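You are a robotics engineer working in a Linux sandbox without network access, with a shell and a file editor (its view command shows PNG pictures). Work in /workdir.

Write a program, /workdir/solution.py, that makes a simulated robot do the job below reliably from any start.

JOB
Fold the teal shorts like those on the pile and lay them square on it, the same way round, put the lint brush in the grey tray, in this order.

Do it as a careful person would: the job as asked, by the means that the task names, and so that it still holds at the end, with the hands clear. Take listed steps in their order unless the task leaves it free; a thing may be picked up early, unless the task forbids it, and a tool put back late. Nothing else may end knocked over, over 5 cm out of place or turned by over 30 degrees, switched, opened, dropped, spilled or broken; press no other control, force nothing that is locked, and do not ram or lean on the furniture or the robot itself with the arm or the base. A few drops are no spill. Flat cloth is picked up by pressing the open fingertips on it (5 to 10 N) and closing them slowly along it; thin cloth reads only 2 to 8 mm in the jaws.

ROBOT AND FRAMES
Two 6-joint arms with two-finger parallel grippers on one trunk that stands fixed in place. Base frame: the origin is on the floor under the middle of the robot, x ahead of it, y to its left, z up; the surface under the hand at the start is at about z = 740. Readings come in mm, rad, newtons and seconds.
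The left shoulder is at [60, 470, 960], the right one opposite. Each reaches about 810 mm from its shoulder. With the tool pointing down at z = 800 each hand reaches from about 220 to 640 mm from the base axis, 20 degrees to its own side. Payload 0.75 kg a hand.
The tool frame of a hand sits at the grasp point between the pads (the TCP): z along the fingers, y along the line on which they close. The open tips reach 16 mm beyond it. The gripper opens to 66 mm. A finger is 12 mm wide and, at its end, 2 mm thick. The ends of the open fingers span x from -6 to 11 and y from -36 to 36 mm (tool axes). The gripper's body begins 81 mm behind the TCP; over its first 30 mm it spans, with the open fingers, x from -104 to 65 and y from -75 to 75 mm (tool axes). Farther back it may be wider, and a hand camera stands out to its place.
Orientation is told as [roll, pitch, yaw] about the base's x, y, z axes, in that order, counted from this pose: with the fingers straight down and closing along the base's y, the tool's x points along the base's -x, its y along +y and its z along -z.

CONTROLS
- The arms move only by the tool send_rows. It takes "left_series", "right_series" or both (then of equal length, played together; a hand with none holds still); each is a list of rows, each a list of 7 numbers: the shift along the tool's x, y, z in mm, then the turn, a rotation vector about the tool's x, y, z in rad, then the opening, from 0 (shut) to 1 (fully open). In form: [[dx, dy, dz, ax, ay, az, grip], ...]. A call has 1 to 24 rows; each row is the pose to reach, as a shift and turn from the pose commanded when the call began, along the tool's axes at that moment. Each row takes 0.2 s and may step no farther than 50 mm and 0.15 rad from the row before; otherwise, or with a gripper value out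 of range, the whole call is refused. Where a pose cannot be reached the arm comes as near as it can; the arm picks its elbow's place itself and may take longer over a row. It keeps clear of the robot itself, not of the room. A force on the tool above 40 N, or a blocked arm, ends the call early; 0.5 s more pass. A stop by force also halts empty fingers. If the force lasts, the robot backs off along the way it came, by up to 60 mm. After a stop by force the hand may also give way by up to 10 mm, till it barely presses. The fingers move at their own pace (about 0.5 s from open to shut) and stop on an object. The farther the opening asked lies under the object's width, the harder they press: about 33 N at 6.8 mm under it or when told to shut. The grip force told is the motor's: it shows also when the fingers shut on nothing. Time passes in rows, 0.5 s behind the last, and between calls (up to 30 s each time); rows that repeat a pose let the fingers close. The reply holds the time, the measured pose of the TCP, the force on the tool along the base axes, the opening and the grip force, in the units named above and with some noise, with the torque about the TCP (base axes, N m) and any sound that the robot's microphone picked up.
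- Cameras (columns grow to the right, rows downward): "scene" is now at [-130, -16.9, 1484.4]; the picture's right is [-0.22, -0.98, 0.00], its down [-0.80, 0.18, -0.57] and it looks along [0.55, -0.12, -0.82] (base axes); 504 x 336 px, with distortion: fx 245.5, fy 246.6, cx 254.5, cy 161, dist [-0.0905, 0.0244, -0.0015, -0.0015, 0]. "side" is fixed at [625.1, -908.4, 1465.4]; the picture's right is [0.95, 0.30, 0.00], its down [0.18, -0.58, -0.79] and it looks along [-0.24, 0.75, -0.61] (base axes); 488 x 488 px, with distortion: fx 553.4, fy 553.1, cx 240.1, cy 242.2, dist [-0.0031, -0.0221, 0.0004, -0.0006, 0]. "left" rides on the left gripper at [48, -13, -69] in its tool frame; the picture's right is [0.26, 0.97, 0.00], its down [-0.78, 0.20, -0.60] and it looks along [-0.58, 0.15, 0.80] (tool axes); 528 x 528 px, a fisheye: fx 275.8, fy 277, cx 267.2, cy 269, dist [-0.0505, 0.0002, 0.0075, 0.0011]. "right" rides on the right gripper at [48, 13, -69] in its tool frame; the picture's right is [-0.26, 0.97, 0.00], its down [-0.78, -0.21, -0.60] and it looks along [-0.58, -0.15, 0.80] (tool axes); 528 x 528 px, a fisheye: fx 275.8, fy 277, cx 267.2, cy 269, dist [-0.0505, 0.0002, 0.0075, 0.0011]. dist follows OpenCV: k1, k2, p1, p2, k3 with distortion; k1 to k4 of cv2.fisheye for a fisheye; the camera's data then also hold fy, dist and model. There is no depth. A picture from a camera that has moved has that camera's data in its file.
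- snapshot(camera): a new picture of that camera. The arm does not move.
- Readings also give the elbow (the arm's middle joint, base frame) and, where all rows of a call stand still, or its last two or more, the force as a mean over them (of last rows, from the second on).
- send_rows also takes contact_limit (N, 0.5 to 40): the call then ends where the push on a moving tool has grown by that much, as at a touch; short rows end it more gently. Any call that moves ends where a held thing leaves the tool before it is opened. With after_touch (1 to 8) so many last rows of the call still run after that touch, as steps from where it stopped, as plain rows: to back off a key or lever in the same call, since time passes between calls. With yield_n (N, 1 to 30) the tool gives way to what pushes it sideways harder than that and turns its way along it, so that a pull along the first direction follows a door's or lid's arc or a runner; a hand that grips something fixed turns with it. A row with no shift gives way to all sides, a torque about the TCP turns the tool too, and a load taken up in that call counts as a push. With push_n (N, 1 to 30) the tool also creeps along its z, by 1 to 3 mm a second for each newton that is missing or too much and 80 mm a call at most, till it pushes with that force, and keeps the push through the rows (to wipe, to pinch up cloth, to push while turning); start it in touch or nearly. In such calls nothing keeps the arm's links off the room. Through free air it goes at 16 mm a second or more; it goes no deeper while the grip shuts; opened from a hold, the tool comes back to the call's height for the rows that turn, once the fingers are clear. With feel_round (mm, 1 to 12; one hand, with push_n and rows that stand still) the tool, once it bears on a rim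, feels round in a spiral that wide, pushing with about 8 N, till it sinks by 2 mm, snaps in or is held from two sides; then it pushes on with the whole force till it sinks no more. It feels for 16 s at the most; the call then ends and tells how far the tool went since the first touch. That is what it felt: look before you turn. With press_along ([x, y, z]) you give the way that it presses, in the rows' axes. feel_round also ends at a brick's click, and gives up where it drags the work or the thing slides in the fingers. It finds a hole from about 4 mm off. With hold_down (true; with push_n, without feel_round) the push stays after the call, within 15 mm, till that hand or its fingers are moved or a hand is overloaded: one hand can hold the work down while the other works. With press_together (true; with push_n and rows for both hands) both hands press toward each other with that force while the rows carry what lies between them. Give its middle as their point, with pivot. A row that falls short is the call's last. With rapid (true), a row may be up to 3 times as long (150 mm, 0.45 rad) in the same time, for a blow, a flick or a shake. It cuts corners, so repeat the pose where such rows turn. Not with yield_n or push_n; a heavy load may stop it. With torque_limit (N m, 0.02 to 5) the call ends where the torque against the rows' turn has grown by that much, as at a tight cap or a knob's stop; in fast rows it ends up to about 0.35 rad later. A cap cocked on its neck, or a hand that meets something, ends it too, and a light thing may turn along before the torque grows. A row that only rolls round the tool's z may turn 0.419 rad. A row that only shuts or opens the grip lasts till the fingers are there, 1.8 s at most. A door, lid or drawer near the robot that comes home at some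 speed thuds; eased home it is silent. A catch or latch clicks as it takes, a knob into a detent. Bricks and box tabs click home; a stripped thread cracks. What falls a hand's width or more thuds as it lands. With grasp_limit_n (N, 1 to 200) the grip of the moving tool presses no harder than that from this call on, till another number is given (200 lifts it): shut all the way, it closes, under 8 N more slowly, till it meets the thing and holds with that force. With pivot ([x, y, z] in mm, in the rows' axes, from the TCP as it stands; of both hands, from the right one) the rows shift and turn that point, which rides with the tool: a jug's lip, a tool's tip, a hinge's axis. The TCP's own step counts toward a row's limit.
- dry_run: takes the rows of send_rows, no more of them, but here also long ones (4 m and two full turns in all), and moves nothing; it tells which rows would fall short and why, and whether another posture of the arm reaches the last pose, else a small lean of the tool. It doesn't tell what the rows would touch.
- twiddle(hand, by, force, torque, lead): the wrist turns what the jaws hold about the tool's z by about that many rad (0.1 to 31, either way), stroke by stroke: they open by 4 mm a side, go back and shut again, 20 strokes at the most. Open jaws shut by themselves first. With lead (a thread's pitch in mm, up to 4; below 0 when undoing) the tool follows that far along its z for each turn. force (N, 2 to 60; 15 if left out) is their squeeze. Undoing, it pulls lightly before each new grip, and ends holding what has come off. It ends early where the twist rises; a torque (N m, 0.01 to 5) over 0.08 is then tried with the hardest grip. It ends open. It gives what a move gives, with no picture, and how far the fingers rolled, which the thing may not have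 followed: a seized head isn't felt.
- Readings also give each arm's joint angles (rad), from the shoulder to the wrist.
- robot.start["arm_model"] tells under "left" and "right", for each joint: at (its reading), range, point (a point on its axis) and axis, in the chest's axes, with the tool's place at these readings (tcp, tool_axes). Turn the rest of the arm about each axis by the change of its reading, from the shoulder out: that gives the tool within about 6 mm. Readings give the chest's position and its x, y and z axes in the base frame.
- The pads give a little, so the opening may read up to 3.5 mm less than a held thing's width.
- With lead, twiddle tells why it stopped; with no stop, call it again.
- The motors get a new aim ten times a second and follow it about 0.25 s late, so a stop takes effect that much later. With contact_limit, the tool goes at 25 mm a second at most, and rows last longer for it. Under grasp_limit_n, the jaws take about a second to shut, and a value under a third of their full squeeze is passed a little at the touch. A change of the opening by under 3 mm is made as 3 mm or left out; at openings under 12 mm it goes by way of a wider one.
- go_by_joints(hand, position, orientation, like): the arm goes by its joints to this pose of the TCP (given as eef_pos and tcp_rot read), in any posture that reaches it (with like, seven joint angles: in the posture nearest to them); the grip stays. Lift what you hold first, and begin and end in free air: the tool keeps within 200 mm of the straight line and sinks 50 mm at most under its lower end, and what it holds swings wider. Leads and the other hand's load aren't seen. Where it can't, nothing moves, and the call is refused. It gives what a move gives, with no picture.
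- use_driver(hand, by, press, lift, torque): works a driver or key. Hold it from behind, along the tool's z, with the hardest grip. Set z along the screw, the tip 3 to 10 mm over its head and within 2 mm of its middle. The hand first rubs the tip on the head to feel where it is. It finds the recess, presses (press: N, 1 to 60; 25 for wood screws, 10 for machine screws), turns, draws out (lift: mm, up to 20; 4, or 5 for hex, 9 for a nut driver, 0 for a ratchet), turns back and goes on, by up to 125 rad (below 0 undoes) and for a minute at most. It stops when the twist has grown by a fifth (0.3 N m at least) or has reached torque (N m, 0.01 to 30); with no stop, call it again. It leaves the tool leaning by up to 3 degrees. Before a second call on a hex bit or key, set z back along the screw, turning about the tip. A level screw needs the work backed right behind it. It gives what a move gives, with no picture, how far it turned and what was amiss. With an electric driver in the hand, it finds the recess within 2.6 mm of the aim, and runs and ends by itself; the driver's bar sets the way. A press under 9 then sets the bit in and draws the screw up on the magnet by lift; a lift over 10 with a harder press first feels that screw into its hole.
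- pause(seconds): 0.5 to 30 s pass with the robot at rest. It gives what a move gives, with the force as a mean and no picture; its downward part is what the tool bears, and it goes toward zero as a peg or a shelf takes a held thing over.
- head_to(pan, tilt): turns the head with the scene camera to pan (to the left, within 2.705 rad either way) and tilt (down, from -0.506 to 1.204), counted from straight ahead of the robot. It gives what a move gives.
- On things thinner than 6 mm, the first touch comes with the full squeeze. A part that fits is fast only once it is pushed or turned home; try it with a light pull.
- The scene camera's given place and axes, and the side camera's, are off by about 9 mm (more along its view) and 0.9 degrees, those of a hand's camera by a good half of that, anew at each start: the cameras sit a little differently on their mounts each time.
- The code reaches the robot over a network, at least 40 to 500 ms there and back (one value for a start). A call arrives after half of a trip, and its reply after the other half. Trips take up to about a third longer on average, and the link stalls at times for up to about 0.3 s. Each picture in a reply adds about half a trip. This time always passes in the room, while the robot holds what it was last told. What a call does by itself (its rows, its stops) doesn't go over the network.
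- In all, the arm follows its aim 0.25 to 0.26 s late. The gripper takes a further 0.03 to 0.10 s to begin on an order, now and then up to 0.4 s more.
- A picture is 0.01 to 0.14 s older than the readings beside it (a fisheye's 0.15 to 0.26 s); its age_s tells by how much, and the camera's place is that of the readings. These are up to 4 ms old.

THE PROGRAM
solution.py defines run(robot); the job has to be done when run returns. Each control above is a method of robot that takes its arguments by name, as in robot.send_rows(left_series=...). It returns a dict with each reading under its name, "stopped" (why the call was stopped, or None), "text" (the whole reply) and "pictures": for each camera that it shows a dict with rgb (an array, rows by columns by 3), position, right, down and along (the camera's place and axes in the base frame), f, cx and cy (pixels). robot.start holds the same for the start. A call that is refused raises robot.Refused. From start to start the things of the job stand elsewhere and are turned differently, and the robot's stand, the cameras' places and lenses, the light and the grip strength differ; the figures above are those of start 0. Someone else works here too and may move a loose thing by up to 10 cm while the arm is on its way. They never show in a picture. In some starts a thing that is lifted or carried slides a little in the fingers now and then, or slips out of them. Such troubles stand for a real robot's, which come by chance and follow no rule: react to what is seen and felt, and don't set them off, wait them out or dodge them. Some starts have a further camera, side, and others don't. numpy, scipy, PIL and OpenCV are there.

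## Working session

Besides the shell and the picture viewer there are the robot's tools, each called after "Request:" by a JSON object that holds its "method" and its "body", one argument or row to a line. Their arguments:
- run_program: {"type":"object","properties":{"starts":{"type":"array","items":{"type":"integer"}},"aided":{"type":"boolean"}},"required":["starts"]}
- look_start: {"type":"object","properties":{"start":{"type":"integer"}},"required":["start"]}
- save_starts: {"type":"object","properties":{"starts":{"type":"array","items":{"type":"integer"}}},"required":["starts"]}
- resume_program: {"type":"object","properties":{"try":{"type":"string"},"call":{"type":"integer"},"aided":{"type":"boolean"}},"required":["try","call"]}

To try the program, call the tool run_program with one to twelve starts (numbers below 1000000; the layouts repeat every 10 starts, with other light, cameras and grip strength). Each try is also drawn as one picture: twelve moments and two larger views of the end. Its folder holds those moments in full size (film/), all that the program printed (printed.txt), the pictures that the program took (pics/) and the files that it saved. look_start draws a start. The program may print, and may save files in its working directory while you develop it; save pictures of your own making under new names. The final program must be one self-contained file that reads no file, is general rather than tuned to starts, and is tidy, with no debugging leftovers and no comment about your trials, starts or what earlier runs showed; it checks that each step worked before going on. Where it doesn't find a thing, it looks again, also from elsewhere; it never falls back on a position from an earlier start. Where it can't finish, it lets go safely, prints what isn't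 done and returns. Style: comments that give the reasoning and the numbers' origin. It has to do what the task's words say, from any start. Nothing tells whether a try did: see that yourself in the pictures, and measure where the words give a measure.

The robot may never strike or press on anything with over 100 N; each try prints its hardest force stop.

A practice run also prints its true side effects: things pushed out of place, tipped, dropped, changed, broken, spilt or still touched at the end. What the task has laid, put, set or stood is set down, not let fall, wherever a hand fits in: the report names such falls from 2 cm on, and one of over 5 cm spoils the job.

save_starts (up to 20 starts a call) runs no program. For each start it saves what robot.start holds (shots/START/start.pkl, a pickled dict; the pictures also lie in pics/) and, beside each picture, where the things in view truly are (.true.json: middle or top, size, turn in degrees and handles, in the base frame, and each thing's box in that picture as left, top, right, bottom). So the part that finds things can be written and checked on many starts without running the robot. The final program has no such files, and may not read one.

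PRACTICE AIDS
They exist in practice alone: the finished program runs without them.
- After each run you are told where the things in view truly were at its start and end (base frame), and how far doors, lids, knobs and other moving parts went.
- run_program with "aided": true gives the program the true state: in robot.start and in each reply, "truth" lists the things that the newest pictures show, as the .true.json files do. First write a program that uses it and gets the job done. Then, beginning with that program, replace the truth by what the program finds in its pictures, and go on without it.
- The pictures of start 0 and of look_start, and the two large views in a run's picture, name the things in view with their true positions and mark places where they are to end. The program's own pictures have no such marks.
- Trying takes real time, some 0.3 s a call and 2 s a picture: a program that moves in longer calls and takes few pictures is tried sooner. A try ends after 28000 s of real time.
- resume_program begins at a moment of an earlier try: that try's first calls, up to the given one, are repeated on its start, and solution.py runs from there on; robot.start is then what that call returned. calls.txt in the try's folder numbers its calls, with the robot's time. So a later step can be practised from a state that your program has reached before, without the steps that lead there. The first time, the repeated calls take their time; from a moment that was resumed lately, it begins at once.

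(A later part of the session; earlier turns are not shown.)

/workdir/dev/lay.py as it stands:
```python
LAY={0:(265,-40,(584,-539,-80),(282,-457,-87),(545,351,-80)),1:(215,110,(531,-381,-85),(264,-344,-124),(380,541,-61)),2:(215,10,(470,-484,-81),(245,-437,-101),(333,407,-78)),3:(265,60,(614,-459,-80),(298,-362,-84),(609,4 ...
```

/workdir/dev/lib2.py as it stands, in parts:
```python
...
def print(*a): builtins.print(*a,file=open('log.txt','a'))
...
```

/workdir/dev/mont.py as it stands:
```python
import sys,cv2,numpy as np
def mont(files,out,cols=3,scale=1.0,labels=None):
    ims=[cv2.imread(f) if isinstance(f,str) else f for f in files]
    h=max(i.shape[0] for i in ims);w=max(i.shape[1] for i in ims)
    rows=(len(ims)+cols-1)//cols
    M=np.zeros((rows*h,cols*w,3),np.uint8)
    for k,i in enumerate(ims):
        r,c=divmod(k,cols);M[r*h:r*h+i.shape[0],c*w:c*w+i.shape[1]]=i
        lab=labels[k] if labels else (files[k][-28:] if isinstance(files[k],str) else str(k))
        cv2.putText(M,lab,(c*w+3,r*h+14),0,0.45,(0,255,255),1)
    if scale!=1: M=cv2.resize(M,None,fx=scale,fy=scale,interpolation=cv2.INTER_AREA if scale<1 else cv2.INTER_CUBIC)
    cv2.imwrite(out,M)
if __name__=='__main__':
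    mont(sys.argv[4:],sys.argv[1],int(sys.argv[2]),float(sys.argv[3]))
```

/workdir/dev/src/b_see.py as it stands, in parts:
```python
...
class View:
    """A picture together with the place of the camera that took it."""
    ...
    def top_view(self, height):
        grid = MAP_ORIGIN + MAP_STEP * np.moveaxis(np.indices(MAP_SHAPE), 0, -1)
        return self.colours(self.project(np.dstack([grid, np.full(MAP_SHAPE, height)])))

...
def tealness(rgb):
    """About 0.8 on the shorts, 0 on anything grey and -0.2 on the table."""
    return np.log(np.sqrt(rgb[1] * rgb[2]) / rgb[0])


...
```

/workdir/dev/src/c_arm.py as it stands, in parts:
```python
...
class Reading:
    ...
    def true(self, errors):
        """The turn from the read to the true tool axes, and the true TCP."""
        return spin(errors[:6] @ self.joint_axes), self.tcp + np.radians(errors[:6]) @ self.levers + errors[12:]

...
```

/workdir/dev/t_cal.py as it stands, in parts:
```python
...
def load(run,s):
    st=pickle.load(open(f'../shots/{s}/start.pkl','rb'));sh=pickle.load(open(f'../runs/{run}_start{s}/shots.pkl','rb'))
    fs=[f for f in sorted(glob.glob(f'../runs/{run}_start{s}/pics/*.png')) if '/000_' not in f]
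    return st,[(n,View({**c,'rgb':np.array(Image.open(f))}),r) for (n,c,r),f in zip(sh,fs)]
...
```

```bash
cd /workdir; cat dev/e8.py; echo ------; cat dev/e9.py; echo -----; cat dev/e10.py; echo ----; cat dev/grid.py; cat dev/lay.py
```

```text
def R2(a): return rot('z',a)[:2,:2]
def arc(c,a,L,phi,n=12):
    out=[(V(c),a)]
    for i in range(n): out.append((out[-1][0]+R2(a+phi*(i+.5)/n)@[0,L/n],a+phi*(i+1)/n))
    return out
def plan(c0,a0):
    for L in range(50,500,5):
        for phi in np.arange(0,np.degrees(L/420),1):
            c,a=arc(c0,a0,L,phi)[-1]
            if max(np.linalg.norm(c+R2(a)@[x,138]-[60,470]) for x in(139,-125))<725: return L,phi
def piles(b): return [(np.int32(t['centre'][:2]).tolist(),t['yaw']+90) for t in sorted((t for t in b.truth if t['name']=='folded teal shorts'),key=lambda t:t['centre'][2])]
def push(b,poses,side,e,tilt):
    def T(c,a,gap,z): return (V(c+R2(a)@[e,side*(158+6+gap)],z),tool(a-90*side,tilt),1)
    b.go(step=48,right=[T(*poses[0],40,880),T(*poses[0],35,770)]);b.settle(right=T(*poses[0],35,748)[0]);b.log('beside');b.snap('scene','right')
    b.go(step=12,right=[T(*p,0,748) for p in poses]);b.log('pushed');b.snap('scene','right');print(piles(b),'want',poses[-1])
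    b.go(step=25,right=[T(*poses[-1],30,755),T(*poses[-1],35,860)])
def run(robot):
    b=Bot(robot);t0=time.time();key=which(robot)
    robot.head_to(pan=0,tilt=0.9);park(b);b.snap('scene')
    F,a=b.frame();xh=F(480,0)[0];y0=F(0,0)[1]
    W,op,U2,rel,e,H={0:(300,30,230,0,60,840),1:(290,36,230,1,60,840),2:(300,30,180,1,90,840),3:(308,30,230,0,30,840),4:(300,24,280,1,60,880),5:(296,36,230,0,90,880),6:(308,30,180,1,30,880),7:(300,30,280,0,60,810),8:(296,36,230,1,60,810),9:(304,36,280,0,90,840),14:(312,30,230,1,30,810),17:(304,24,180,0,60,840)}[key]
    U=460
    if not pinch(b,left=(F(U,W),tool(0,-12)),op=op): return
    b.snap('left')
    L=lambda p,t=0:(p,lean('left',p,0,t),None)
    out=max(0,np.linalg.norm(F(U,-W+10)-[60,470])-768)
    if out: b.go(step=20,left=[L(V(F(U,W),800)),L(V(F(U,W+out+25),820))]);b.snap('scene');F,a=b.frame()
    b.go(step=25,left=[L(V(F(U-15,W-40),790)),L(V(F(U-25,100),815)),L(V(F(U-10,-70),835),30)]);b.snap('side','scene')
    edge=np.interp(U2,*np.array(HALF[1:12]).T);F,a=b.frame();v=-70+15-(edge-W)
    def G(p,t=50):
        for hd in range(80,0,-2):
            R=rot('z',hd)@rot('y',-t)@tool(-90)
            if R[0,0]>0: R=R@rot('z',180)
            if wrist_d('right',p,R)<582: return R
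    R=G(V(F(U2,v+30),776));lo=34*abs(R[2,1])
    b.go(right=[(V(F(U2,v-110),860),R,1),(V(F(U2,v-70),750+lo),R,1)]);b.settle(right=V(F(U2,v-60),750+lo));b.snap('right')
    b.go(step=20,right=(b.cmd['right'][0]+[0,90,0],None,None));b.snap('right')
    b.go(n=4,right=(b.cmd['right'][0]+[0,-5,5],None,0));b.log('grip');b.snap('side','scene')
    C=b.corners();vr=b.pos('right')[1]-F(U2,0)[1];vr=-(edge-25)
    def both(vl,vr,zl,zr):
        p=V(F(U,vl),zl)
        while np.linalg.norm(p-SH['left'])>790: p[1]+=2
        b.go(step=20,left=L(p,30),right=(V(F(U2,vr),zr),R,None));b.log('both')
    both(-150,vr+W-10-150,H,H-10);both(-W+10+50,vr+55,H-20,H-30);b.snap('side','scene')
    F,a=b.frame();both(-W+10+15,vr+25,785,770);b.snap('side','scene')
    F,a=b.frame();C=b.corners();d=np.clip((C[3][1]-C[2][1]-10)*(480-U2)/480*1.2,-20,50)
    both(-W+8,vr+25-d-8,(757,775)[rel],755);b.snap('side','scene','left')
    b.go(left=(None,None,.55),right=(None,None,.25));b.snap('side','left')
    b.go(step=15,left=[(b.cmd['left'][0]+[0,-10*rel,25],None,None),(b.cmd['left'][0]+[0,20,90],None,None)],right=[(b.cmd['right'][0]+[0,-35,20],None,None),(b.cmd['right'][0]+[0,-60,80],None,None)])
    park(b);print('FOLDED');b.snap('side','scene')
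    F,a=b.frame();pc0,pa0=b.pile();Ln,phi=plan(pc0,pa0);poses=arc(pc0,pa0,Ln,phi);pc,pa=poses[-1]
    yp=max(q[1]+np.interp(xh+480-q[0],*np.array(HALF[1:12]).T) for q in(pc+R2(pa)@[x,158] for x in(139,-139)))+25
    p=F(278,-24)
    if not pinch(b,left=(p,tilted('left',V(p,742),-90+a)),z=745): return
    q=V(p[0],yp-24,762);b.go(step=20,left=[(V(p,762),None,None),(q,tool(-90+a),None),(q-[0,4,12],None,None)]);b.log('parked');b.snap('side','scene')
    print(piles(b));push(b,poses,-1,e,10)
    b.go(step=48,right=((330,-300,950),tool(60),1));b.snap('scene','side');print(piles(b))
    F,a=b.frame();pc,pa=b.pile();p=F(278,-255)
    if not pinch(b,right=(p,tilted('right',V(p,742),90+a)),z=745): return
    pl=b.pos('left')[:2];pr=b.pos('right')[:2];D=np.linalg.norm(pl-pr);c=(pl+pr)/2;a=np.degrees(np.arctan2(*(pl-pr)[::-1]))-90;print('span',D,a)
    def Wd(c,a,z,tl,tr):
        o={}
        for h,s,t in(('left',1,tl),('right',-1,tr)):
            p=V(c+R2(a)@[0,s*D/2],z)
            o[h]=(p,lean(h,p,a-90*s,t),None)
        return o
    def seq(ws,step):
        b.go(step=step,**{h:[w[h] for w in ws] for h in SH})
    seq([Wd(c,a,790,0,0),Wd(c+[10,-10],a,900,10,10),Wd(c+[40,-40],a+5,1060,25,25)],25);b.log('hang');b.snap('side','scene')
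    P=lambda s:pc+R2(pa)@[139-s,158-24-D/2]
    seq([Wd((P(0)+c+[40,-40])/2,(a+pa)/2,1065,35,25),Wd(P(-8),pa,1055,45,25)],20);b.log('over');b.snap('side','scene')
    seq([Wd(P(s),pa,772+h,40,20) for s,h in((-5,268),(25,248),(120,160))],15);b.snap('side','scene')
    seq([Wd(P(s),pa,772+h,35,10) for s,h in((200,80),(250,28),(262,14))],15);b.log('laid');b.snap('side','scene')
    b.go(left=(None,None,.55),right=(None,None,.55))
    b.go(step=20,**{h:(b.cmd[h][0]+V(R2(pa)@[-25,0],70),None,None) for h in SH});park(b);print('LAID',piles(b));b.snap('side','scene')
    pc,pa=b.pile();d=R2(pa).T@(pc0-pc);phi=pa0-pa
    push(b,[(pc+(pc0-arc(pc,pa,d[1]*1.02,phi)[-1][0])*i/12+(c-pc),a) for i,(c,a) in enumerate(arc(pc,pa,d[1]*1.02,phi))],1,e,20)
    park(b);b.snap('side','scene');print('END',piles(b),pc0,pa0,time.time()-t0)
------
def run(robot):
    b=Bot(robot);key=which(robot)
    robot.head_to(pan=0,tilt=0.9);F,a=b.frame();xh=F(480,0)[0];y0=F(0,0)[1]
    park(b);b.snap('scene')
    # calibration poses
    for l,r in [(((300,y0+280,930),0,0),((330,y0-330,930),60,0)),(((420,y0+200,950),-90,10),((430,y0-300,950),90,10)),(((520,y0+120,1000),-90,30),((560,y0-330,1000),90,20)),(((400,y0+40,900),0,30),((330,y0-400,980),0,0)),(((330,y0+330,980),-45,0),((440,y0-100,900),0,35)),(((500,y0+300,950),0,5),((330,y0-60,920),60,25))]:
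        b.go(step=48,rstep=.149,**{h:(p,lean(h,p,yw,t),1) for h,(p,yw,t) in(('left',l),('right',r))});b.log('cal');b.snap('left','right',quiet=True)
    park(b);b.snap('scene')
    VAR=[('A',36,7,1,None),('B',36,7,1,30),('C',36,7,6,None),('D',36,7,6,30),('E',50,7,1,None),('F',36,4,1,None)]
    spots=[((455,290,0),(455,-285,0)),((280,245,-90),(280,-250,90)),((400,110,-90),(370,-220,90)),((280,60,-90),(190,-215,90)),((360,210,0),(400,-90,90)),((180,200,-90),(290,-120,90))]
    for i,(l,r) in enumerate(spots):
        name,op,f,n,gl=VAR[(i+key)%6];F,a=b.frame();T={}
        for h,(u,v,yw) in(('left',l),('right',r)):
            p=F(u,v);T[h]=(p,tool(0,-12) if yw==0 and u>440 else tilted(h,V(p,742),yw))
        for TT in ([T] if i<2 else [{h:T[h]} for h in T]):
            pa=touch(b,op,f,742,**TT);t0=b.last['t']
            b.go(n=n,kw={**pa,'grasp_limit_n':gl or 200},**{h:(None,None,0) for h in TT});L1=b.last
            if i==0: print(L1['text'][:300])
            b.by(UP*25,TT,n=3);b.go(n=2,**{h:(V(b.pos(h)[:2],772),None,None) for h in TT});L2=b.last
            b.go(n=3,kw={'grasp_limit_n':35},**{h:(None,None,0) for h in TT});L3=b.last
            for h in TT: print('PINCH',name,i,h,round(L1['t']-t0,1),*[(L[h+'_width'],L[h+'_finger_force']) for L in(L1,L2,L3)])
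            b.by(-UP*15,TT,n=2);b.go(kw={'grasp_limit_n':200},**{h:(None,None,.6) for h in TT})
            b.go(step=45,**{h:[(b.pos(h)+UP*70,None,None),(b.pos(h)+UP*110+(0,np.sign(SH[h][1])*(120 if i>0 else 0),0),None,None)] for h in TT})
        b.snap('scene')
    park(b);b.snap('scene');print(piles(b))
    f=(4,8,14)[key%3]
    for d,off in(((-.3,-1),(-20,-60)),((.3,1),(0,70))):
        pc,pa=b.pile();p=pc+off;R=tilted('right',V(p,772),90)
        kw=touch(b,66,f,772,right=(p,R));b.snap('right',quiet=True)
        b.go(step=10,kw=kw,right=(b.pos('right')+V(d,0)*70,None,None));b.log('dragged')
        b.by(UP*120,['right']);b.snap('right','scene');print('PILE',f,piles(b))
    park(b,'right');F,a=b.frame();p=F(250,230);kw=touch(b,50,f,742,left=(p,tilted('left',V(p,742),-90)))
    b.go(step=10,kw=kw,left=(b.pos('left')+(0,50,0),None,None));b.log('dragged');b.by(UP*120,['left']);b.snap('scene')
-----
def run(robot):
    b=Bot(robot);key=which(robot)
    robot.head_to(pan=0,tilt=0.9)
    spots=[((455,290,0),(455,-285,0)),((280,245,-90),(280,-250,90)),((380,180,-90),(380,-170,90)),((190,200,-90),(190,-215,90)),((290,130,-90),(290,-140,90)),((380,260,0),(380,-260,0))]
    for i,(l,r) in enumerate(spots):
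        name='PQRSTU'[(i+key)%6];F,a=b.frame();T={}
        for h,(u,v,yw) in(('left',l),('right',r)):
            p=F(u,v);T[h]=(p,tool(0,-12) if yw==0 and u>440 else tilted(h,V(p,742),yw))
        pa=touch(b,36 if name!='U' else 44,6,742,**T);out={h:[] for h in T}
        def S(tag,g,H=T,**kw):
            t0=b.last['t'];b.go(kw=kw,**{h:(None,None,g) for h in H})
            for h in H: out[h].append('%s(%.1f)%s/%s'%(tag,b.last['t']-t0,b.last[h+'_width'],b.last[h+'_finger_force']))
        if name in 'PU': S('p',0)
        if name in 'QR': S('n',0,**pa)
        if name=='S': S('n',.2,**pa);S('p',0)
        if name=='T': S('r',0,rapid=True)
        for k in range(3):
            H=[h for h in T if b.last[h+'_finger_force']<15]
            if not H: break
            S('o',.05 if name in 'QP' else .2,H);S('s',0,H)
        b.by(UP*25,T,n=3);b.go(n=2,**{h:(V(b.pos(h)[:2],772),None,None) for h in T})
        for h in T: print('PINCH',name,str(i)+h[0],*out[h],'=>',b.last[h+'_width'],b.last[h+'_finger_force'])
        b.by(-UP*15,T,n=2);b.go(**{h:(None,None,.6) for h in T});b.by(UP*70,T);b.snap('scene',quiet=True)
----
"grid.py run starts cam slice scale : one row per start"
import sys,glob,cv2,numpy as np
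from mont import mont
run,starts,cam,sl,scale=sys.argv[1:6]
rows=[]
for s in starts.split(','):
    f=[x for x in sorted(glob.glob(f'/workdir/runs/{run}_start{s}/pics/*_{cam}.png')) if '/000_' not in x]
    f=eval('f['+sl+']') if ':' in sl else [f[int(i)] for i in sl.split(',') if -len(f)<=int(i)<len(f)]
    rows.append([(x,s+':'+x.split('/')[-1][:3]) for x in f])
n=max(map(len,rows));cols=int(sys.argv[6]) if len(sys.argv)>6 else n
fs=[];lb=[]
for r in rows:
    fs+=[x for x,_ in r]+[np.zeros((9,9,3),np.uint8)]*(n-len(r));lb+=[l for _,l in r]+['']*(n-len(r))
mont(fs,'/workdir/dev/m.png',cols,float(scale),lb)
LAY={0:(265,-40,(584,-539,-80),(282,-457,-87),(545,351,-80)),1:(215,110,(531,-381,-85),(264,-344,-124),(380,541,-61)),2:(215,10,(470,-484,-81),(245,-437,-101),(333,407,-78)),3:(265,60,(614,-459,-80),(298,-362,-84),(609,457,-57)),4:(215,110,(569,-413,-80),(282,-419,-90),(467,529,-90)),5:(265,60,(638,-439,-78),(354,-441,-128),(560,508,-60)),6:(215,60,(500,-438,-95),(250,-435,-86),(540,489,-68)),7:(265,110,(625,-402,-88),(387,-326,-112),(441,556,-104)),8:(215,110,(577,-376,-99),(285,-400,-69),(408,530,-116)),9:(215,10,(572,-498,-78),(284,-496,-77),(377,450,-90))}
```

View /workdir/start0/pics/000_side.png

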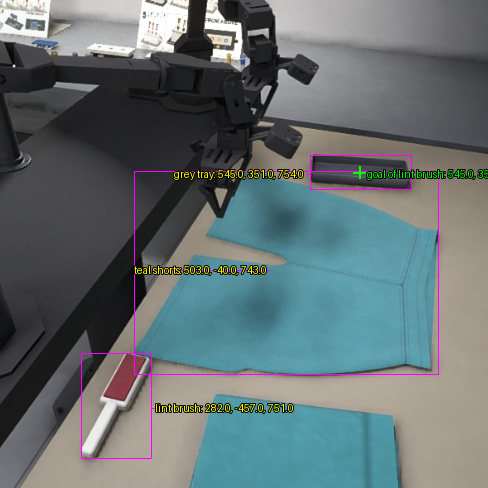

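View /workdir/start0/pics/000_scene.png

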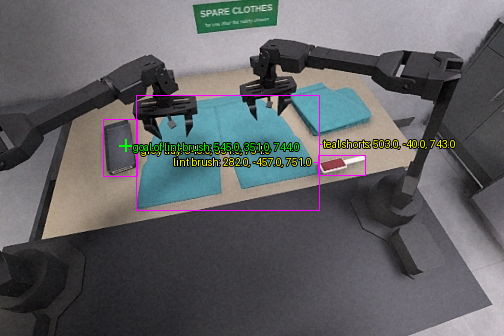

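```bash
cd /workdir; ls runs | tr '\n' ' '; echo; cut -c1-170 runs/011_start3/log.txt | grep -v truth | head -60; echo; sed -n 1,60p dev/lib1.py | cut -c1-200 | grep -n "def " 
```

```text
002_start6 003_start6 004_start1 004_start6 004_start8 005_start13 005_start17 005_start18 005_start2 005_start3 005_start6 005_start7 005_start8 006_start0 006_start1 006_start2 006_start3 006_start4 006_start5 006_start6 006_start7 006_start8 006_start9 007_start0 007_start1 008_start0 008_start1 008_start14 008_start17 008_start2 008_start3 008_start4 008_start5 008_start6 008_start7 008_start8 008_start9 009_start0 009_start1 009_start14 009_start17 009_start2 009_start3 009_start4 009_start5 009_start6 009_start7 009_start8 009_start9 010_start0 010_start1 010_start14 010_start17 010_start2 010_start3 010_start4 010_start5 010_start6 010_start7 010_start8 010_start9 011_start0 011_start1 011_start10 011_start11 011_start2 011_start3 011_start4 011_start5 011_start6 011_start7 011_start8 011_start9 012_start2 013_start0 013_start1 013_start2 013_start3 013_start4 013_start5 
cal left [ 1.1  1.3 -4.2] [ 5.   2.8 -6.3] 211 0.5
cal right [1.4 2.5 2.1] [-3.7 -2.2  5.9] 219 0.49
[5.9] cal l [298.2 339.9 932.1] e [-1.8  0.   2.1] F [0.5 0.1 1.6] w 65.9 0.0 
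[5.9] cal r [ 326.5 -273.9  929.5] e [-3.5 -3.7 -0.5] F [-4.9 -5.1 -0.9] w 65.9 0.0 
[8.9] cal l [417.3 260.4 947.4] e [-2.7  0.5 -2.6] F [-5.3  3.  -0.1] w 65.9 0.1 
[8.9] cal r [ 429.5 -238.9  949.4] e [-0.5  1.2 -0.6] F [-7.6 -4.1 -1.6] w 65.9 0.1 
[10.4] cal l [519.8 182.3 999.5] e [-0.2  2.5 -0.5] F [-6.4  5.3 -0.7] w 65.9 0.0 
[10.4] cal r [ 562.6 -269.2  999.7] e [ 2.6  1.  -0.3] F [-9.4 -4.1 -4.1] w 65.9 0.1 
[13.6] cal l [406.9  97.1 900.5] e [ 6.9 -2.8  0.5] F [ 2.8 -3.   2. ] w 65.9 0.0 
[13.6] cal r [ 335.3 -338.5  976.3] e [ 5.3  1.6 -3.7] F [6.4 4.1 0.9] w 65.9 0.1 
[15.9] cal l [330.5 386.5 977.1] e [ 0.5 -3.4 -2.9] F [ 7.5 -2.5 -0.9] w 65.9 0.2 
[15.9] cal r [435.7 -49.4 901.5] e [-4.3 -9.3  1.5] F [-4.8 -7.5 -0.3] w 65.9 0.1 
[18.1] cal l [494.6 361.  950.7] e [-5.4  1.1  0.7] F [-8.4  1.4 -1.8] w 65.9 0.0 
[18.1] cal r [331.8   3.8 910.1] e [ 1.8  3.9 -9.9] F [-1.9 -2.7 -3.9] w 65.9 0.0 
[27.2] press l [290.  349.6 741.8] e [ 0.2 -0.1 -0.3] F [-2.   1.3 11.8] w 35.9 0.2 
[27.2] press r [ 291.7 -224.2  739.9] e [ 1.1  1.6 -0.9] F [-4.  -3.6 10.3] w 35.5 0.0 
t: 34.8
left_eef_pos: [291.2, 346.8, 757.6]
left_tcp_rot: [-0.019, 0.187, 0.073]
left_contact_force: [-2.4, 1.0, 11.4]
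left_mean force: [-2.21, 0.91, 10.39]
left_ft_torque: [0.02, 0.02, -0.01]
left_width: 8.2
left_finger_force: 13.7
left_joint angles: [0.41, 0.346, 0.0, 2.332, 0.178, 0.63, 0.332]
le
PINCH D 0 left 7.6 (8.2, 13.7) (2.0, 22.3) (2.0, 23.5)
PINCH D 0 right 7.6 (5.9, 9.2) (4.7, 23.6) (4.7, 22.4)
[49.2] press l [456.9 305.  742.7] e [-0.2  0.1 -0. ] F [-3.7  1.6  7.8] w 49.1 0.2 
[49.2] press r [ 462.7 -188.2  741.4] e [ 0.4  0.3 -0.3] F [-4.2 -3.6 11.2] w 48.8 0.6 
PINCH E 1 left 2.4 (8.6, 22.6) (8.2, 20.9) (8.2, 21.8)
PINCH E 1 right 2.4 (4.7, 15.2) (4.7, 15.1) (4.7, 14.7)
[65.3] press l [321.9 151.7 742.5] e [ 0.1 -0.1 -0.1] F [-3.6  5.1  8.8] w 35.1 0.4 
PINCH F 2 left 1.0 (2.3, 22.8) (2.3, 23.2) (2.3, 22.8)
[79.3] press r [ 365.2 -175.9  741.6] e [0.1 0.1 0.1] F [-3.9 -4.8  7.7] w 35.9 0.0 
PINCH F 2 right 1.6 (5.9, 16.2) (5.5, 15.2) (5.5, 15.1)
[93.8] press l [439.9 106.3 742.4] e [ 1.5 -1.4 -0.2] F [-6.1  5.9  9.4] w 36.3 0.2 
PINCH A 3 left 5.5 (3.1, 9.9) (2.7, 8.9) (2.7, 9.9)
[112.1] press r [ 538.  -159.7  741.4] e [ 2.5  1.7 -0.3] F [-5.2 -3.   9.2] w 36.3 0.0 
PINCH A 3 right 5.6 (2.3, 8.8) (2.3, 9.0) (2.3, 7.9)
[133.0] press l [342.7 253.3 742.8] e [-0.2 -0.5  0.1] F [-1.4  2.6  8.4] w 33.9 0.9 
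PINCH B 4 left 5.6 (8.2, 3.0) (2.3, 16.7) (2.3, 17.2)
[153.7] press r [317.1 -45.7 740.8] e [ 1.4  1.2 -0.5] F [-2.9 -5.2 10.4] w 33.9 1.3 
PINCH B 4 right 2.0 (3.5, 23.3) (3.1, 23.1) (3.1, 23.2)
[170.0] press l [540.1 256.6 742.6] e [ 1.7 -1.  -0.1] F [-8.2  3.2 10.4] w 36.3 0.4 
PINCH C 5 left 7.3 (2.7, 5.2) (2.7, 4.9) (2.7, 4.5)
[189.8] press r [418.3 -54.9 740.9] e [ 1.6  2.1 -0.5] F [-6.8 -6.7  9.9] w 36.3 0.1 
PINCH C 5 right 3.0 (2.3, 22.7) (2.3, 22.8) (2.3, 22.9)
[([607, -455], 7.0), ([614, -459], 10.0)]
[211.5] press r [ 591.  -520.6  770.3] e [ 0.3 -0.  -0.1] F [-10.9   0.4   6.5] w 65.9 0.0 
[213.8] dragged r [ 581.  -568.3  770.5] e [11.  22.3  0.2] F [11.9  2.   5.2] w 65.5 0.0 
PILE 4 [([597, -498], 8.0), ([604, -503], 11.0)]
[222.3] press r [ 603.2 -434.3  769.9] e [ 0.1  0.  -0.1] F [-8.  0.  7.] w 65.9 0.1 
[224.7] dragged r [ 628.3 -382.5  769.6] e [  4.1 -18.2  -0.3] F [-15.3  -6.5   6.9] w 65.9 0.0 
PILE 4 [([617, -449], 5.0), ([624, -455], 7.0)]
[236.6] press l [464.4 284.7 742.7] e [ 0.  -0.1  0. ] F [-3.1  1.2  7.1] w 49.1 0.5 
[238.2] dragged l [463.7 322.4 743. ] e [ -0.7 -12.3   0.3] F [ 5.2 -6.2  8.9] w 48.8 0.4 

6:def print(*a): builtins.print(*a,file=open('log.txt','a'))
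8:def project(c,P):
23:def outline(step=8):
29:def moved(c,x):
33:def fit(c,xw,y0):
47:def which(robot):
53:def rot(ax,deg): return Rot.from_euler(ax,deg,degrees=True).as_matrix()
54:def rpy2R(r): return Rot.from_euler('xyz',r).as_matrix()@R0
55:def tool(yaw=0,tilt=0,roll=0): return rot('z',yaw)@rot('y',-tilt)@rot('x',roll)@R0
56:def V(*a): return np.hstack(a).astype(float)
57:def wrist_d(h,tip,R): return np.linalg.norm(tip-216*R[:,2]-SH[h])
58:def lean(h,tip,yaw,mint=0,reach=588):
```

```bash
cd /workdir; ls runs/011_start3 runs/011_start3/pics | head -60; cat runs/011_start3/calls.txt | cut -c1-160 | head -20; python3 -c "
import pickle
st=pickle.load(open('shots/3/start.pkl','rb'))
print(st.keys()); print(st['pictures']['left'].keys()); print(st['text'][:1500])
import json
print(json.dumps(json.load(open('shots/3/pics/000_scene.true.json')))[:3000])
"
```

```text
runs/011_start3:
calls.txt
film
film.png
log.txt
pics
printed.txt
shots.pkl
solution.py

runs/011_start3/pics:
000_left.json
000_left.png
000_right.json
000_right.png
000_scene.json
000_scene.png
000_side.json
000_side.png
003_scene.json
003_scene.png
005_left.json
005_left.png
006_right.json
006_right.png
009_left.json
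009_left.png
010_right.json
010_right.png
012_left.json
012_left.png
013_right.json
013_right.png
015_left.json
015_left.png
016_right.json
016_right.png
019_left.json
019_left.png
020_right.json
020_right.png
022_left.json
022_left.png
023_right.json
023_right.png
026_scene.json
026_scene.png
041_scene.json
041_scene.png
055_scene.json
055_scene.png
083_scene.json
083_scene.png
112_scene.json
112_scene.png
139_scene.json
139_scene.png
165_scene.json
165_scene.png
167_scene.json
1 1.3 s head_to
2 3.5 s send_rows
3 3.5 s snapshot
4 5.9 s send_rows
5 6.0 s snapshot
6 6.1 s snapshot
7 8.9 s send_rows
8 9.0 s snapshot
9 9.2 s snapshot
10 10.4 s send_rows
11 10.5 s snapshot
12 10.6 s snapshot
13 13.6 s send_rows
14 13.7 s snapshot
15 13.8 s snapshot
16 15.9 s send_rows
17 15.9 s snapshot
18 16.1 s snapshot
19 18.1 s send_rows
20 18.2 s snapshot
dict_keys(['stopped', 'text', 't', 'left_eef_pos', 'left_tcp_rot', 'left_contact_force', 'left_ft_torque', 'left_width', 'left_finger_force', 'left_joint angles', 'left_elbow', 'right_eef_pos', 'right_tcp_rot', 'right_contact_force', 'right_ft_torque', 'right_width', 'right_finger_force', 'right_joint angles', 'right_elbow', 'chest position', 'chest axes', 'head pan, tilt', 'pictures', 'arm_model'])
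dict_keys(['position', 'right', 'down', 'along', 'f', 'cx', 'cy', 'fy', 'dist', 'model', 'age_s', 'rgb'])
t: 0.0
left_eef_pos: [369.1, 196.0, 1035.6]
left_tcp_rot: [0.01, 0.011, -0.002]
left_contact_force: [0.9, 0.0, 0.0]
left_ft_torque: [0.02, 0.03, 0.0]
left_width: 65.9
left_finger_force: 0.1
left_joint angles: [0.726, 0.194, 0.0, 1.401, 0.0, 1.56, 0.723]
left_elbow: [147.0, 392.9, 1243.0]
right_eef_pos: [335.7, -107.4, 1029.7]
right_tcp_rot: [-0.014, 0.009, 0.005]
right_contact_force: [0.1, 0.8, 0.8]
right_ft_torque: [-0.01, 0.02, -0.03]
right_width: 65.9
right_finger_force: 0.0
right_joint angles: [0.922, 0.351, 0.0, 1.192, 0.0, 1.614, 0.916]
right_elbow: [156.0, -343.0, 1221.1]
chest position: [0.0, -0.0, 960.0]
chest axes: [[1.0, 0.0, 0.0], [0.0, 1.0, 0.0], [0.0, 0.0, 1.0]]
head pan, tilt: [0.148, 1.028]
{"time_s": 0.0, "things": [{"name": "teal shorts", "centre": [503.0, 60.0, 743.0], "corners": [[265.0, -257.0, 746.0], [745.0, -138.0, 747.0], [744.0, 255.0, 751.0], [265.0, 377.0, 746.0]], "top_z": 758.0, "own_corners": [[265.0, 377.0, 746.0], [265.0, -257.0, 746.0], [745.0, -138.0, 747.0], [744.0, 255.0, 751.0]], "lies_open": 1.0, "neck": [745.0, 60.0, 742.0], "box": [166, 65, 354, 179]}, {"name": "lint brush", "centre": [298.0, -362.0, 751.0], "size": [185.0, 46.0, 22.0], "yaw": -84.0, "tilt": 0, "foot_top_z": [740.0, 762.0], "box": [357, 166, 413, 181]}, {"name": "spare tray", "top": [609.0, 457.0, 744.0], "size": [94.0, 234.0], "yaw": -57.0}]}
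```

```bash
cd /workdir; for s in 1 3 7; do echo == $s; cut -c1-190 runs/010_start$s/log.txt | sed -n 1,40p | grep -v "^t:\|^left_\|^right_\|^cal"; done
```

```text
== 1
   truth [[215, 427, 746], [215, -207, 746], [695, -88, 747], [694, 305, 751]] [695, 110, 742] 758.0 1.0
[11.9] press l [235.5 399.8 740.9] e [ 5.8 -2.6  0. ] F [ 1.6  0.6 11.9] w 35.9 0.1 
[17.9] pinch l [235.5 399.2 740.9] e [ 5.8 -3.3  0. ] F [ 0.1 -0.8 13.5] w 6.3 3.9 
[19.4] up l [233.6 399.9 766.6] e [ 3.8 -2.5 -4.3] F [ 5.  -2.4 -6.9] w 2.2 28.9 
   truth [[215, 416, 762], [218, -207, 745], [689, -82, 745], [688, 311, 750]] [689, 117, 742] 784.0 1.0
   truth [[241, 64, 825], [217, -207, 744], [690, -82, 745], [688, 171, 762]] [689, 117, 742] 842.0 0.75
   truth [[241, 63, 825], [224, -205, 744], [687, -81, 745], [688, 172, 762]] [689, 118, 742] 842.0 0.74
   truth [[241, 63, 824], [289, -169, 745], [643, -76, 744], [688, 173, 762]] [686, 117, 742] 842.0 0.6
[35.8] grip r [465.2  95.8 770.4] e [ 0.5 -0.2 -6.5] F [ 6.9  6.1 -4.2] w 6.3 10.3 
   truth [[241, 63, 824], [299, -158, 742], [628, -74, 744], [686, 171, 761]] [683, 116, 742] 842.0 0.58
[39.3] both l [235.4 -37.1 836.1] e [ 2.9  3.1 -3.9] F [-3.1  8.   1.1] w 2.2 28.7 
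[39.3] both r [459.1  -6.7 816.7] e [ -2.8   1.2 -13.3] F [ 8.   7.5 -7.2] w 5.9 10.1 
[41.3] both l [ 238.8 -115.9  815. ] e [ 5.2  4.4 -5. ] F [-3.3 10.9  1.4] w 2.2 28.8 
[41.3] both r [459.  -79.9 799.4] e [ -4.1   2.9 -10.6] F [ 8.2  5.3 -7.2] w 5.9 10.4 
   truth [[232, -97, 800], [281, -166, 742], [622, -181, 742], [659, 36, 760]] [655, 11, 742] 827.0 0.4
[44.2] both l [ 242.3 -118.6  784.9] e [ 3.4 -0.1 -0.1] F [ 0.7 -1.3  4.1] w 2.2 29.3 
[44.2] both r [ 467.5 -131.8  780.3] e [-3.  14.5 10.3] F [1.7 2.1 3.3] w 6.3 9.8 
   truth [[238, -105, 763], [273, -182, 742], [633, -214, 741], [663, -5, 760]] [660, -29, 742] 805.0 0.38
[47.3] both l [ 243.7 -145.2  770.4] e [ 6.2  4.3 -4.6] F [-3.5 12.5  2.1] w 2.2 29.3 
[47.3] both r [ 455.6 -193.4  779. ] e [ 1.4 33.1 24. ] F [ 5.8 12.9 20.5] w 6.3 10.5 
   truth [[237, -138, 753], [264, -215, 742], [628, -265, 741], [656, -73, 760]] [652, -95, 742] 804.0 0.36
   truth [[233, -148, 750], [264, -215, 742], [628, -265, 741], [656, -72, 760]] [652, -94, 742] 792.0 0.37
FOLDED
   truth [[216, -317, 756], [263, -261, 742], [622, -310, 741], [650, -140, 760]] [647, -152, 742] 788.0 0.39
UNREACHABLE left [494.1 -54.7 742. ]
[64.0] STOP l [490.  -28.6 839.6] e [0. 0. 0.] F [ 0.9 -0.3  1.5] w 35.1 0.0 stopped in row 17 (left hand): the force on the tool passed its limit at 40 N (the readings are from after the st
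[65.4] STOP l [495.8 -40.2 860.9] e [0. 0. 0.] F [ 6.3 -4.   0.7] w 35.1 0.1 stopped in row 3 (left hand): the force on the tool passed its limit at 40 N (the readings are from after the sto
[68.9] press l [499.4 -41.1 801.1] e [ 3.6 -0.9  0. ] F [-14.4  12.4   8.5] w 35.1 0.1 
[70.6] press l [499.4 -41.1 801. ] e [ 3.6 -0.9  0. ] F [-15.1  12.    7.5] w 35.1 0.2 
[72.4] press l [499.4 -41.  801. ] e [ 3.6 -0.8  0. ] F [-15.2  11.7   9.2] w 35.1 0.0 
[74.1] press l [499.4 -41.  801. ] e [ 3.6 -0.8  0. ] F [-15.   11.    8.4] w 35.1 0.0 
[75.4] pinch l [499.5 -41.6 804.1] e [ 3.7 -1.4  0. ] F [-10.2   9.3   8.8] w 0.0 22.5 
[76.9] up l [493.7 -37.1 800.5] e [ -2.1   3.1 -33.6] F [ 13.6 -10.4  -4.3] w 0.0 22.1 
MISSED ['left']
[78.5] STOP l [500.8 -44.9 853.6] e [0. 0. 0.] F [ 2.4 -2.9  2.1] w 18.1 0.1 stopped in row 2 (left hand): the force on the tool passed its limit at 40 N (the readings are from after the sto
[82.9] press l [499.1 -50.3 807.4] e [5.  4.4 0. ] F [-6.3  5.   7.7] w 35.9 0.0 
[84.7] press l [499.7 -50.8 808.1] e [5.6 3.9 0. ] F [-19.2  14.8   8.7] w 35.9 0.0 
[86.4] press l [499.7 -50.8 808.2] e [5.7 3.9 0. ] F [-20.   16.4   8.2] w 35.9 0.0 
== 3
   truth [[265, 377, 746], [265, -257, 746], [745, -138, 747], [744, 255, 751]] [745, 60, 742] 758.0 1.0
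[9.3] press l [285.9 367.1 741. ] e [ 5.3 -3.2  0. ] F [ 0.   0.9 10.4] w 30.0 0.1 
[10.3] pinch l [286.1 365.1 741.4] e [ 5.5 -5.2  0. ] F [-1.3 -0.2 13. ] w 3.1 22.7 
[11.5] up l [282.6 366.6 767.1] e [ 2.  -3.7 -4.4] F [ 5.  -1.5 -5.6] w 2.3 23.0 
   truth [[270, 367, 785], [268, -256, 745], [737, -129, 745], [736, 263, 750]] [736, 69, 742] 785.0 1.0
   truth [[284, 3, 839], [268, -256, 744], [737, -129, 745], [740, 119, 752]] [736, 70, 742] 844.0 0.73
   truth [[284, 2, 839], [268, -256, 744], [737, -129, 745], [740, 119, 752]] [736, 70, 742] 844.0 0.73
   truth [[284, 2, 839], [268, -256, 744], [737, -129, 745], [740, 119, 752]] [736, 70, 742] 844.0 0.73
[23.7] grip r [509.9  67.1 766.4] e [ -2.9  -1.1 -13.6] F [11.7 10.2 -3.4] w 2.3 23.2 
   truth [[284, 1, 839], [268, -256, 744], [737, -129, 745], [740, 118, 753]] [736, 70, 742] 844.0 0.73
[25.7] both l [285.3 -86.3 836.8] e [ 4.5  3.4 -3.2] F [-2.4  9.1  0.9] w 2.3 23.0 
[25.7] both r [507.  -34.1 815.7] e [ -2.7   3.7 -14.3] F [10.3  8.  -6.2] w 2.3 23.3 
[27.5] both l [ 289.9 -183.9  815.9] e [ 7.1  3.7 -4.1] F [-4.4 13.9  1.2] w 2.3 22.8 
[27.5] both r [ 508.4 -128.7  799.1] e [ -3.3   2.1 -10.9] F [ 9.1  5.4 -6.9] w 2.3 23.3 
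   truth [[275, -174, 822], [268, -256, 744], [737, -129, 745], [738, -80, 755]] [736, 70, 742] 829.0 0.55
[28.9] both l [ 293.5 -215.3  778.4] e [ 9.9  7.3 -6.6] F [-3.3 14.1  4.8] w 2.3 23.4 
[28.9] both r [ 512.  -154.3  775.9] e [-0.3  6.4  5.9] F [-0.6  2.1  1.9] w 2.3 22.9 
   truth [[279, -205, 782], [268, -257, 744], [737, -129, 745], [742, -91, 754]] [735, 70, 743] 801.0 0.53
[30.2] both l [ 294.5 -236.2  758.8] e [10.4  4.4  1.8] F [-1.3  9.5  6.4] w 2.3 23.4 
[30.2] both r [ 512.8 -179.5  761. ] e [-0.   7.2  6. ] F [1.  1.4 2.5] w 2.3 23.5 
   truth [[280, -225, 759], [269, -264, 743], [738, -130, 744], [746, -110, 754]] [734, 68, 747] 786.0 0.51
   truth [[282, -233, 756], [268, -258, 743], [737, -130, 744], [746, -110, 754]] [734, 69, 746] 776.0 0.51
FOLDED
   truth [[280, -249, 759], [266, -258, 742], [737, -130, 744], [746, -110, 754]] [734, 69, 746] 765.0 0.51
[44.9] press l [461.8  37.  746. ] e [ 5.1 -2.3  0. ] F [-3.   3.3  7.5] w 35.9 0.0 
[46.1] pinch l [462.8  37.2 745.6] e [ 6.1 -2.1  0. ] F [-4.8  5.6  9.1] w 4.3 23.3 
[48.3] up l [454.9  43.3 764.9] e [ -1.9   4.  -32.2] F [ 3.6 -2.4 -5.8] w 4.3 22.9 
[51.3] parked l [459.5 228.6 767.7] e [ 0.6 -2.1 17.7] F [ 1.1 -1.3  1.3] w 4.3 22.9 
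   truth [[229, -18, 759], [214, -35, 742], [691, 17, 745], [699, 37, 756]] [716, 214, 745] 781.0 0.5
[([607, -457], 8.0), ([616, -466], 12.0)]
[55.8] beside r [ 626.4 -625.7  880.8] e [-125.2   61.1  249.1] F [ 1.2 -0.9  1.4] w 65.9 0.0 
   truth [[229, -18, 759], [214, -35, 742], [691, 17, 745], [699, 37, 756]] [716, 214, 745] 781.0 0.5
[62.6] pushed r [ 607.  -403.2  989. ] e [-30.2 -41.1 241. ] F [12.4  0.7  2.4] w 65.9 0.1 
   truth [[229, -18, 759], [214, -35, 742], [691, 17, 745], [699, 37, 756]] [716, 214, 745] 781.0 0.5
[([607, -457], 8.0), ([616, -466], 12.0)] want (array([ 522.8, -240.9]), np.float64(33.0))
   truth [[229, -18, 759], [214, -35, 742], [691, 17, 745], [699, 37, 756]] [716, 214, 745] 780.0 0.5
[([607, -457], 8.0), ([616, -466], 12.0)]
[72.8] press r [471.2 -43.7 739.4] e [  79.7 -148.5    0. ] F [-7.6 -8.7  9.4] w 35.9 0.0 
== 7
   truth [[265, 427, 746], [265, -207, 746], [744, -89, 747], [744, 304, 751]] [745, 110, 742] 758.0 1.0
[9.9] press l [286.3 409.1 744.6] e [ 4.2 -1.5  0. ] F [1.4 0.6 4.6] w 29.8 0.2 
[11.4] pinch l [286.6 408.3 744.5] e [ 4.5 -2.3  0. ] F [-2.9 -0.3 14. ] w 8.0 16.9 
[12.6] up l [282.3 409.  768.1] e [ 0.1 -1.7 -6.4] F [ 2.2 -0.3 -6.2] w 2.2 4.3 
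   truth [[255, 413, 762], [267, -208, 744], [740, -80, 745], [733, 315, 750]] [737, 119, 742] 778.0 1.0
   truth [[266, 40, 821], [267, -208, 744], [740, -79, 745], [730, 128, 755]] [737, 120, 742] 838.0 0.73
   truth [[266, 39, 821], [267, -208, 744], [740, -79, 745], [730, 128, 755]] [737, 120, 742] 839.0 0.73
   truth [[266, 39, 821], [267, -208, 744], [740, -79, 745], [730, 128, 756]] [737, 120, 742] 839.0 0.73
[25.5] grip r [459.6 102.  772.1] e [-1.6  2.3 -4.6] F [8.8 8.  0.1] w 2.6 21.0 
   truth [[266, 38, 820], [267, -208, 744], [740, -79, 745], [730, 128, 756]] [737, 120, 742] 839.0 0.73
[27.7] both l [286.2 -36.  805.5] e [ 4.5  5.1 -4.5] F [-3.6  7.8  1.8] w 2.2 3.8 
[27.7] both r [457.9  -5.  788.1] e [ -3.    1.4 -11.9] F [ 9.9  8.1 -7.2] w 2.6 20.6 
[29.3] both l [ 286.9 -124.9  785.4] e [ 3.2  6.1 -4.6] F [-3.2 12.1  2.5] w 2.2 3.8 
[29.3] both r [459.4 -88.9 771.7] e [-3.4  2.4 -8.3] F [ 8.7  5.5 -7. ] w 2.6 21.8 
   truth [[257, -128, 777], [267, -208, 743], [740, -79, 745], [726, -48, 756]] [734, 119, 746] 795.0 0.54
[30.7] both l [ 289.3 -160.7  778.8] e [ 4.8  5.2 -6.2] F [-6.1 16.1  1.6] w 2.2 4.0 
[30.7] both r [ 462.  -117.9  764.2] e [-1.4  3.4 -5.8] F [ 7.4  3.6 -6.2] w 2.6 21.3 
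   truth [[260, -164, 772], [265, -211, 742], [741, -80, 744], [727, -70, 757]] [730, 112, 756] 787.0 0.5
[32.0] both l [ 294.4 -178.1  753.5] e [ 9.9  7.4 -3.5] F [-5.2 17.4  2.8] w 2.2 4.0 
[32.0] both r [ 464.5 -125.1  762.1] e [1.4 6.3 7.1] F [1.1 1.4 2.8] w 2.6 20.9 
   truth [[267, -185, 757], [267, -218, 742], [741, -80, 744], [728, -73, 756]] [728, 110, 758] 781.0 0.5
   truth [[262, -174, 751], [264, -209, 742], [741, -80, 744], [728, -73, 757]] [728, 111, 756] 776.0 0.5
FOLDED
   truth [[259, -180, 757], [266, -215, 742], [741, -80, 744], [728, -73, 756]] [728, 111, 756] 776.0 0.5
[47.1] press l [458.9  84.  745.7] e [3.4 0.4 0. ] F [-9.   8.5  9.5] w 35.8 0.1 
[52.8] pinch l [459.4  80.6 745.7] e [ 3.9 -3.1  0. ] F [-4.8  4.   9.8] w 3.8 5.0 
[55.5] up l [451.6  89.9 767. ] e [ -3.9   6.2 -28.5] F [ 1.7 -2.2 -6.3] w 1.9 21.5 
[58.6] parked l [458.8 262.5 765.6] e [ 0.6 -0.7 15.6] F [ 3.3 -2.4  0.7] w 1.9 22.2 
   truth [[224, 31, 755], [220, -15, 742], [706, 43, 745], [690, 57, 763]] [723, 238, 750] 774.0 0.51
[([619, -397], 0.0), ([625, -402], 2.0)]
[62.8] beside r [ 622.6 -576.   870.9] e [-143.1   47.7  241.7] F [ 7.8 -1.3 -2. ] w 65.9 0.0 
   truth [[224, 31, 755], [220, -15, 742], [706, 43, 745], [690, 57, 763]] [723, 238, 750] 773.0 0.51
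[68.1] pushed r [ 596.1 -449.1 1002.4] e [-103.1 -147.9  254.4] F [-4.3  0.1 -0.3] w 65.9 0.1 
   truth [[224, 31, 755], [220, -15, 742], [706, 43, 745], [690, 57, 763]] [723, 238, 750] 773.0 0.51
[([619, -397], 0.0), ([625, -402], 2.0)] want (array([ 561.4, -194. ]), np.float64(32.0))
   truth [[224, 31, 755], [220, -15, 742], [706, 43, 745], [690, 57, 763]] [723, 238, 750] 773.0 0.51
[([619, -397], 0.0), ([625, -402], 2.0)]
[79.2] press r [478.3 -88.1 739.6] e [  92.6 -233.3    0. ] F [-3.5 -3.4  7.1] w 35.8 0.2 
```

```bash
cd /workdir/dev; cat > t_col.py <<'E'
import pickle,json
for f in 'a_base b_see c_arm'.split(): exec(open(f'src/{f}.py').read())
np.set_printoptions(precision=2,suppress=True,linewidth=200)
from lay import LAY
for s in range(20):
    st=pickle.load(open(f'../shots/{s}/start.pkl','rb'));xh,y0,p,br,tr=LAY[s%10];out=[]
    for c in('scene','left','right'):
        v=View(st['pictures'][c]);rgb=v.top_view(742)
        g=MAP_ORIGIN+MAP_STEP*np.moveaxis(np.indices(MAP_SHAPE),0,-1)
        on=(g[...,0]>xh-20)&(g[...,0]<xh+620)&(abs(g[...,1])<650)&(rgb[1]>50)
        t=tealness(rgb)[on];th=(np.percentile(t,5)+np.percentile(t,95))/2
        px=rgb[:,on];out.append((np.median(px[:,t<th],1).astype(int),np.median(px[:,t>th],1).astype(int)))
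    print(s,*[f'{a} {b} {b/a} |' for a,b in out])
E
python3 t_col.py
```

```text
0 [152 140 127] [ 94 154 167] [0.62 1.1  1.31] | [169 162 150] [ 95 166 183] [0.56 1.02 1.22] | [187 172 155] [ 99 167 180] [0.53 0.97 1.16] |
1 [160 146 120] [101 168 167] [0.63 1.15 1.39] | [155 144 118] [ 98 170 169] [0.63 1.18 1.43] | [185 162 136] [109 171 166] [0.59 1.06 1.22] |
2 [157 137 111] [ 98 157 154] [0.62 1.15 1.39] | [146 132 111] [ 83 140 142] [0.57 1.06 1.28] | [173 162 140] [ 97 164 169] [0.56 1.01 1.21] |
3 [150 133 105] [ 89 140 133] [0.59 1.05 1.27] | [167 151 122] [ 89 147 143] [0.53 0.97 1.17] | [168 151 125] [ 86 142 140] [0.51 0.94 1.12] |
4 [156 145 120] [ 94 158 158] [0.6  1.09 1.32] | [153 139 112] [ 88 149 146] [0.58 1.07 1.3 ] | [160 148 123] [ 85 145 143] [0.53 0.98 1.16] |
5 [159 149 125] [ 97 159 159] [0.61 1.07 1.27] | [163 152 123] [101 172 169] [0.62 1.13 1.37] | [176 162 136] [ 93 154 154] [0.53 0.95 1.13] |
6 [147 128 100] [ 87 136 128] [0.59 1.06 1.28] | [168 148 119] [ 92 150 146] [0.55 1.01 1.23] | [162 143 118] [ 84 138 137] [0.52 0.97 1.16] |
7 [174 160 137] [106 172 176] [0.61 1.07 1.28] | [150 140 119] [ 87 149 152] [0.58 1.06 1.28] | [206 189 165] [109 180 186] [0.53 0.95 1.13] |
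8 [186 167 143] [116 185 185] [0.62 1.11 1.29] | [189 171 145] [123 201 202] [0.65 1.18 1.39] | [226 207 178] [129 209 211] [0.57 1.01 1.19] |
9 [133 134 125] [ 85 157 176] [0.64 1.17 1.41] | [127 118 106] [ 69 121 131] [0.54 1.03 1.24] | [163 157 147] [ 81 146 161] [0.5  0.93 1.1 ] |
10 [144 138 114] [101 174 175] [0.7  1.26 1.54] | [151 138  94] [ 90 153 128] [0.6  1.11 1.36] | [168 145 113] [ 90 143 134] [0.54 0.99 1.19] |
11 [174 157 132] [115 186 186] [0.66 1.18 1.41] | [187 168 137] [130 213 209] [0.7  1.27 1.53] | [198 181 154] [118 189 187] [0.6  1.04 1.21] |
12 [157 144 114] [ 95 158 152] [0.61 1.1  1.33] | [136 123  97] [ 83 138 133] [0.61 1.12 1.37] | [144 129 103] [ 77 129 124] [0.53 1.   1.2 ] |
13 [143 143 127] [ 85 154 162] [0.59 1.08 1.28] | [170 154 126] [ 98 162 160] [0.58 1.05 1.27] | [211 200 181] [113 193 203] [0.54 0.96 1.12] |
14 [163 148 123] [105 170 168] [0.64 1.15 1.37] | [218 199 163] [128 210 205] [0.59 1.06 1.26] | [191 172 141] [103 168 162] [0.54 0.98 1.15] |
15 [144 134 115] [ 88 148 153] [0.61 1.1  1.33] | [204 192 167] [113 194 203] [0.55 1.01 1.22] | [185 172 151] [105 175 181] [0.57 1.02 1.2 ] |
16 [158 143 114] [104 168 162] [0.66 1.17 1.42] | [160 141 113] [109 174 168] [0.68 1.23 1.49] | [195 171 140] [116 178 171] [0.59 1.04 1.22] |
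17 [197 173 142] [122 183 178] [0.62 1.06 1.25] | [185 165 134] [115 185 179] [0.62 1.12 1.34] | [230 200 162] [128 193 184] [0.56 0.96 1.14] |
18 [144 138 119] [ 93 161 165] [0.65 1.17 1.39] | [161 154 131] [ 92 162 166] [0.57 1.05 1.27] | [169 151 122] [ 95 154 148] [0.56 1.02 1.21] |
19 [158 149 128] [ 97 164 168] [0.61 1.1  1.31] | [158 141 121] [102 167 172] [0.65 1.18 1.42] | [184 165 143] [ 97 161 163] [0.53 0.98 1.14] |
```

```bash
cd /workdir/dev; python3 grid.py 010 3,7,5 scene 2:8 0.66 3; python3 -c "
from PIL import Image; print(Image.open('m.png').size)"
```

```text
(998, 1331)
```

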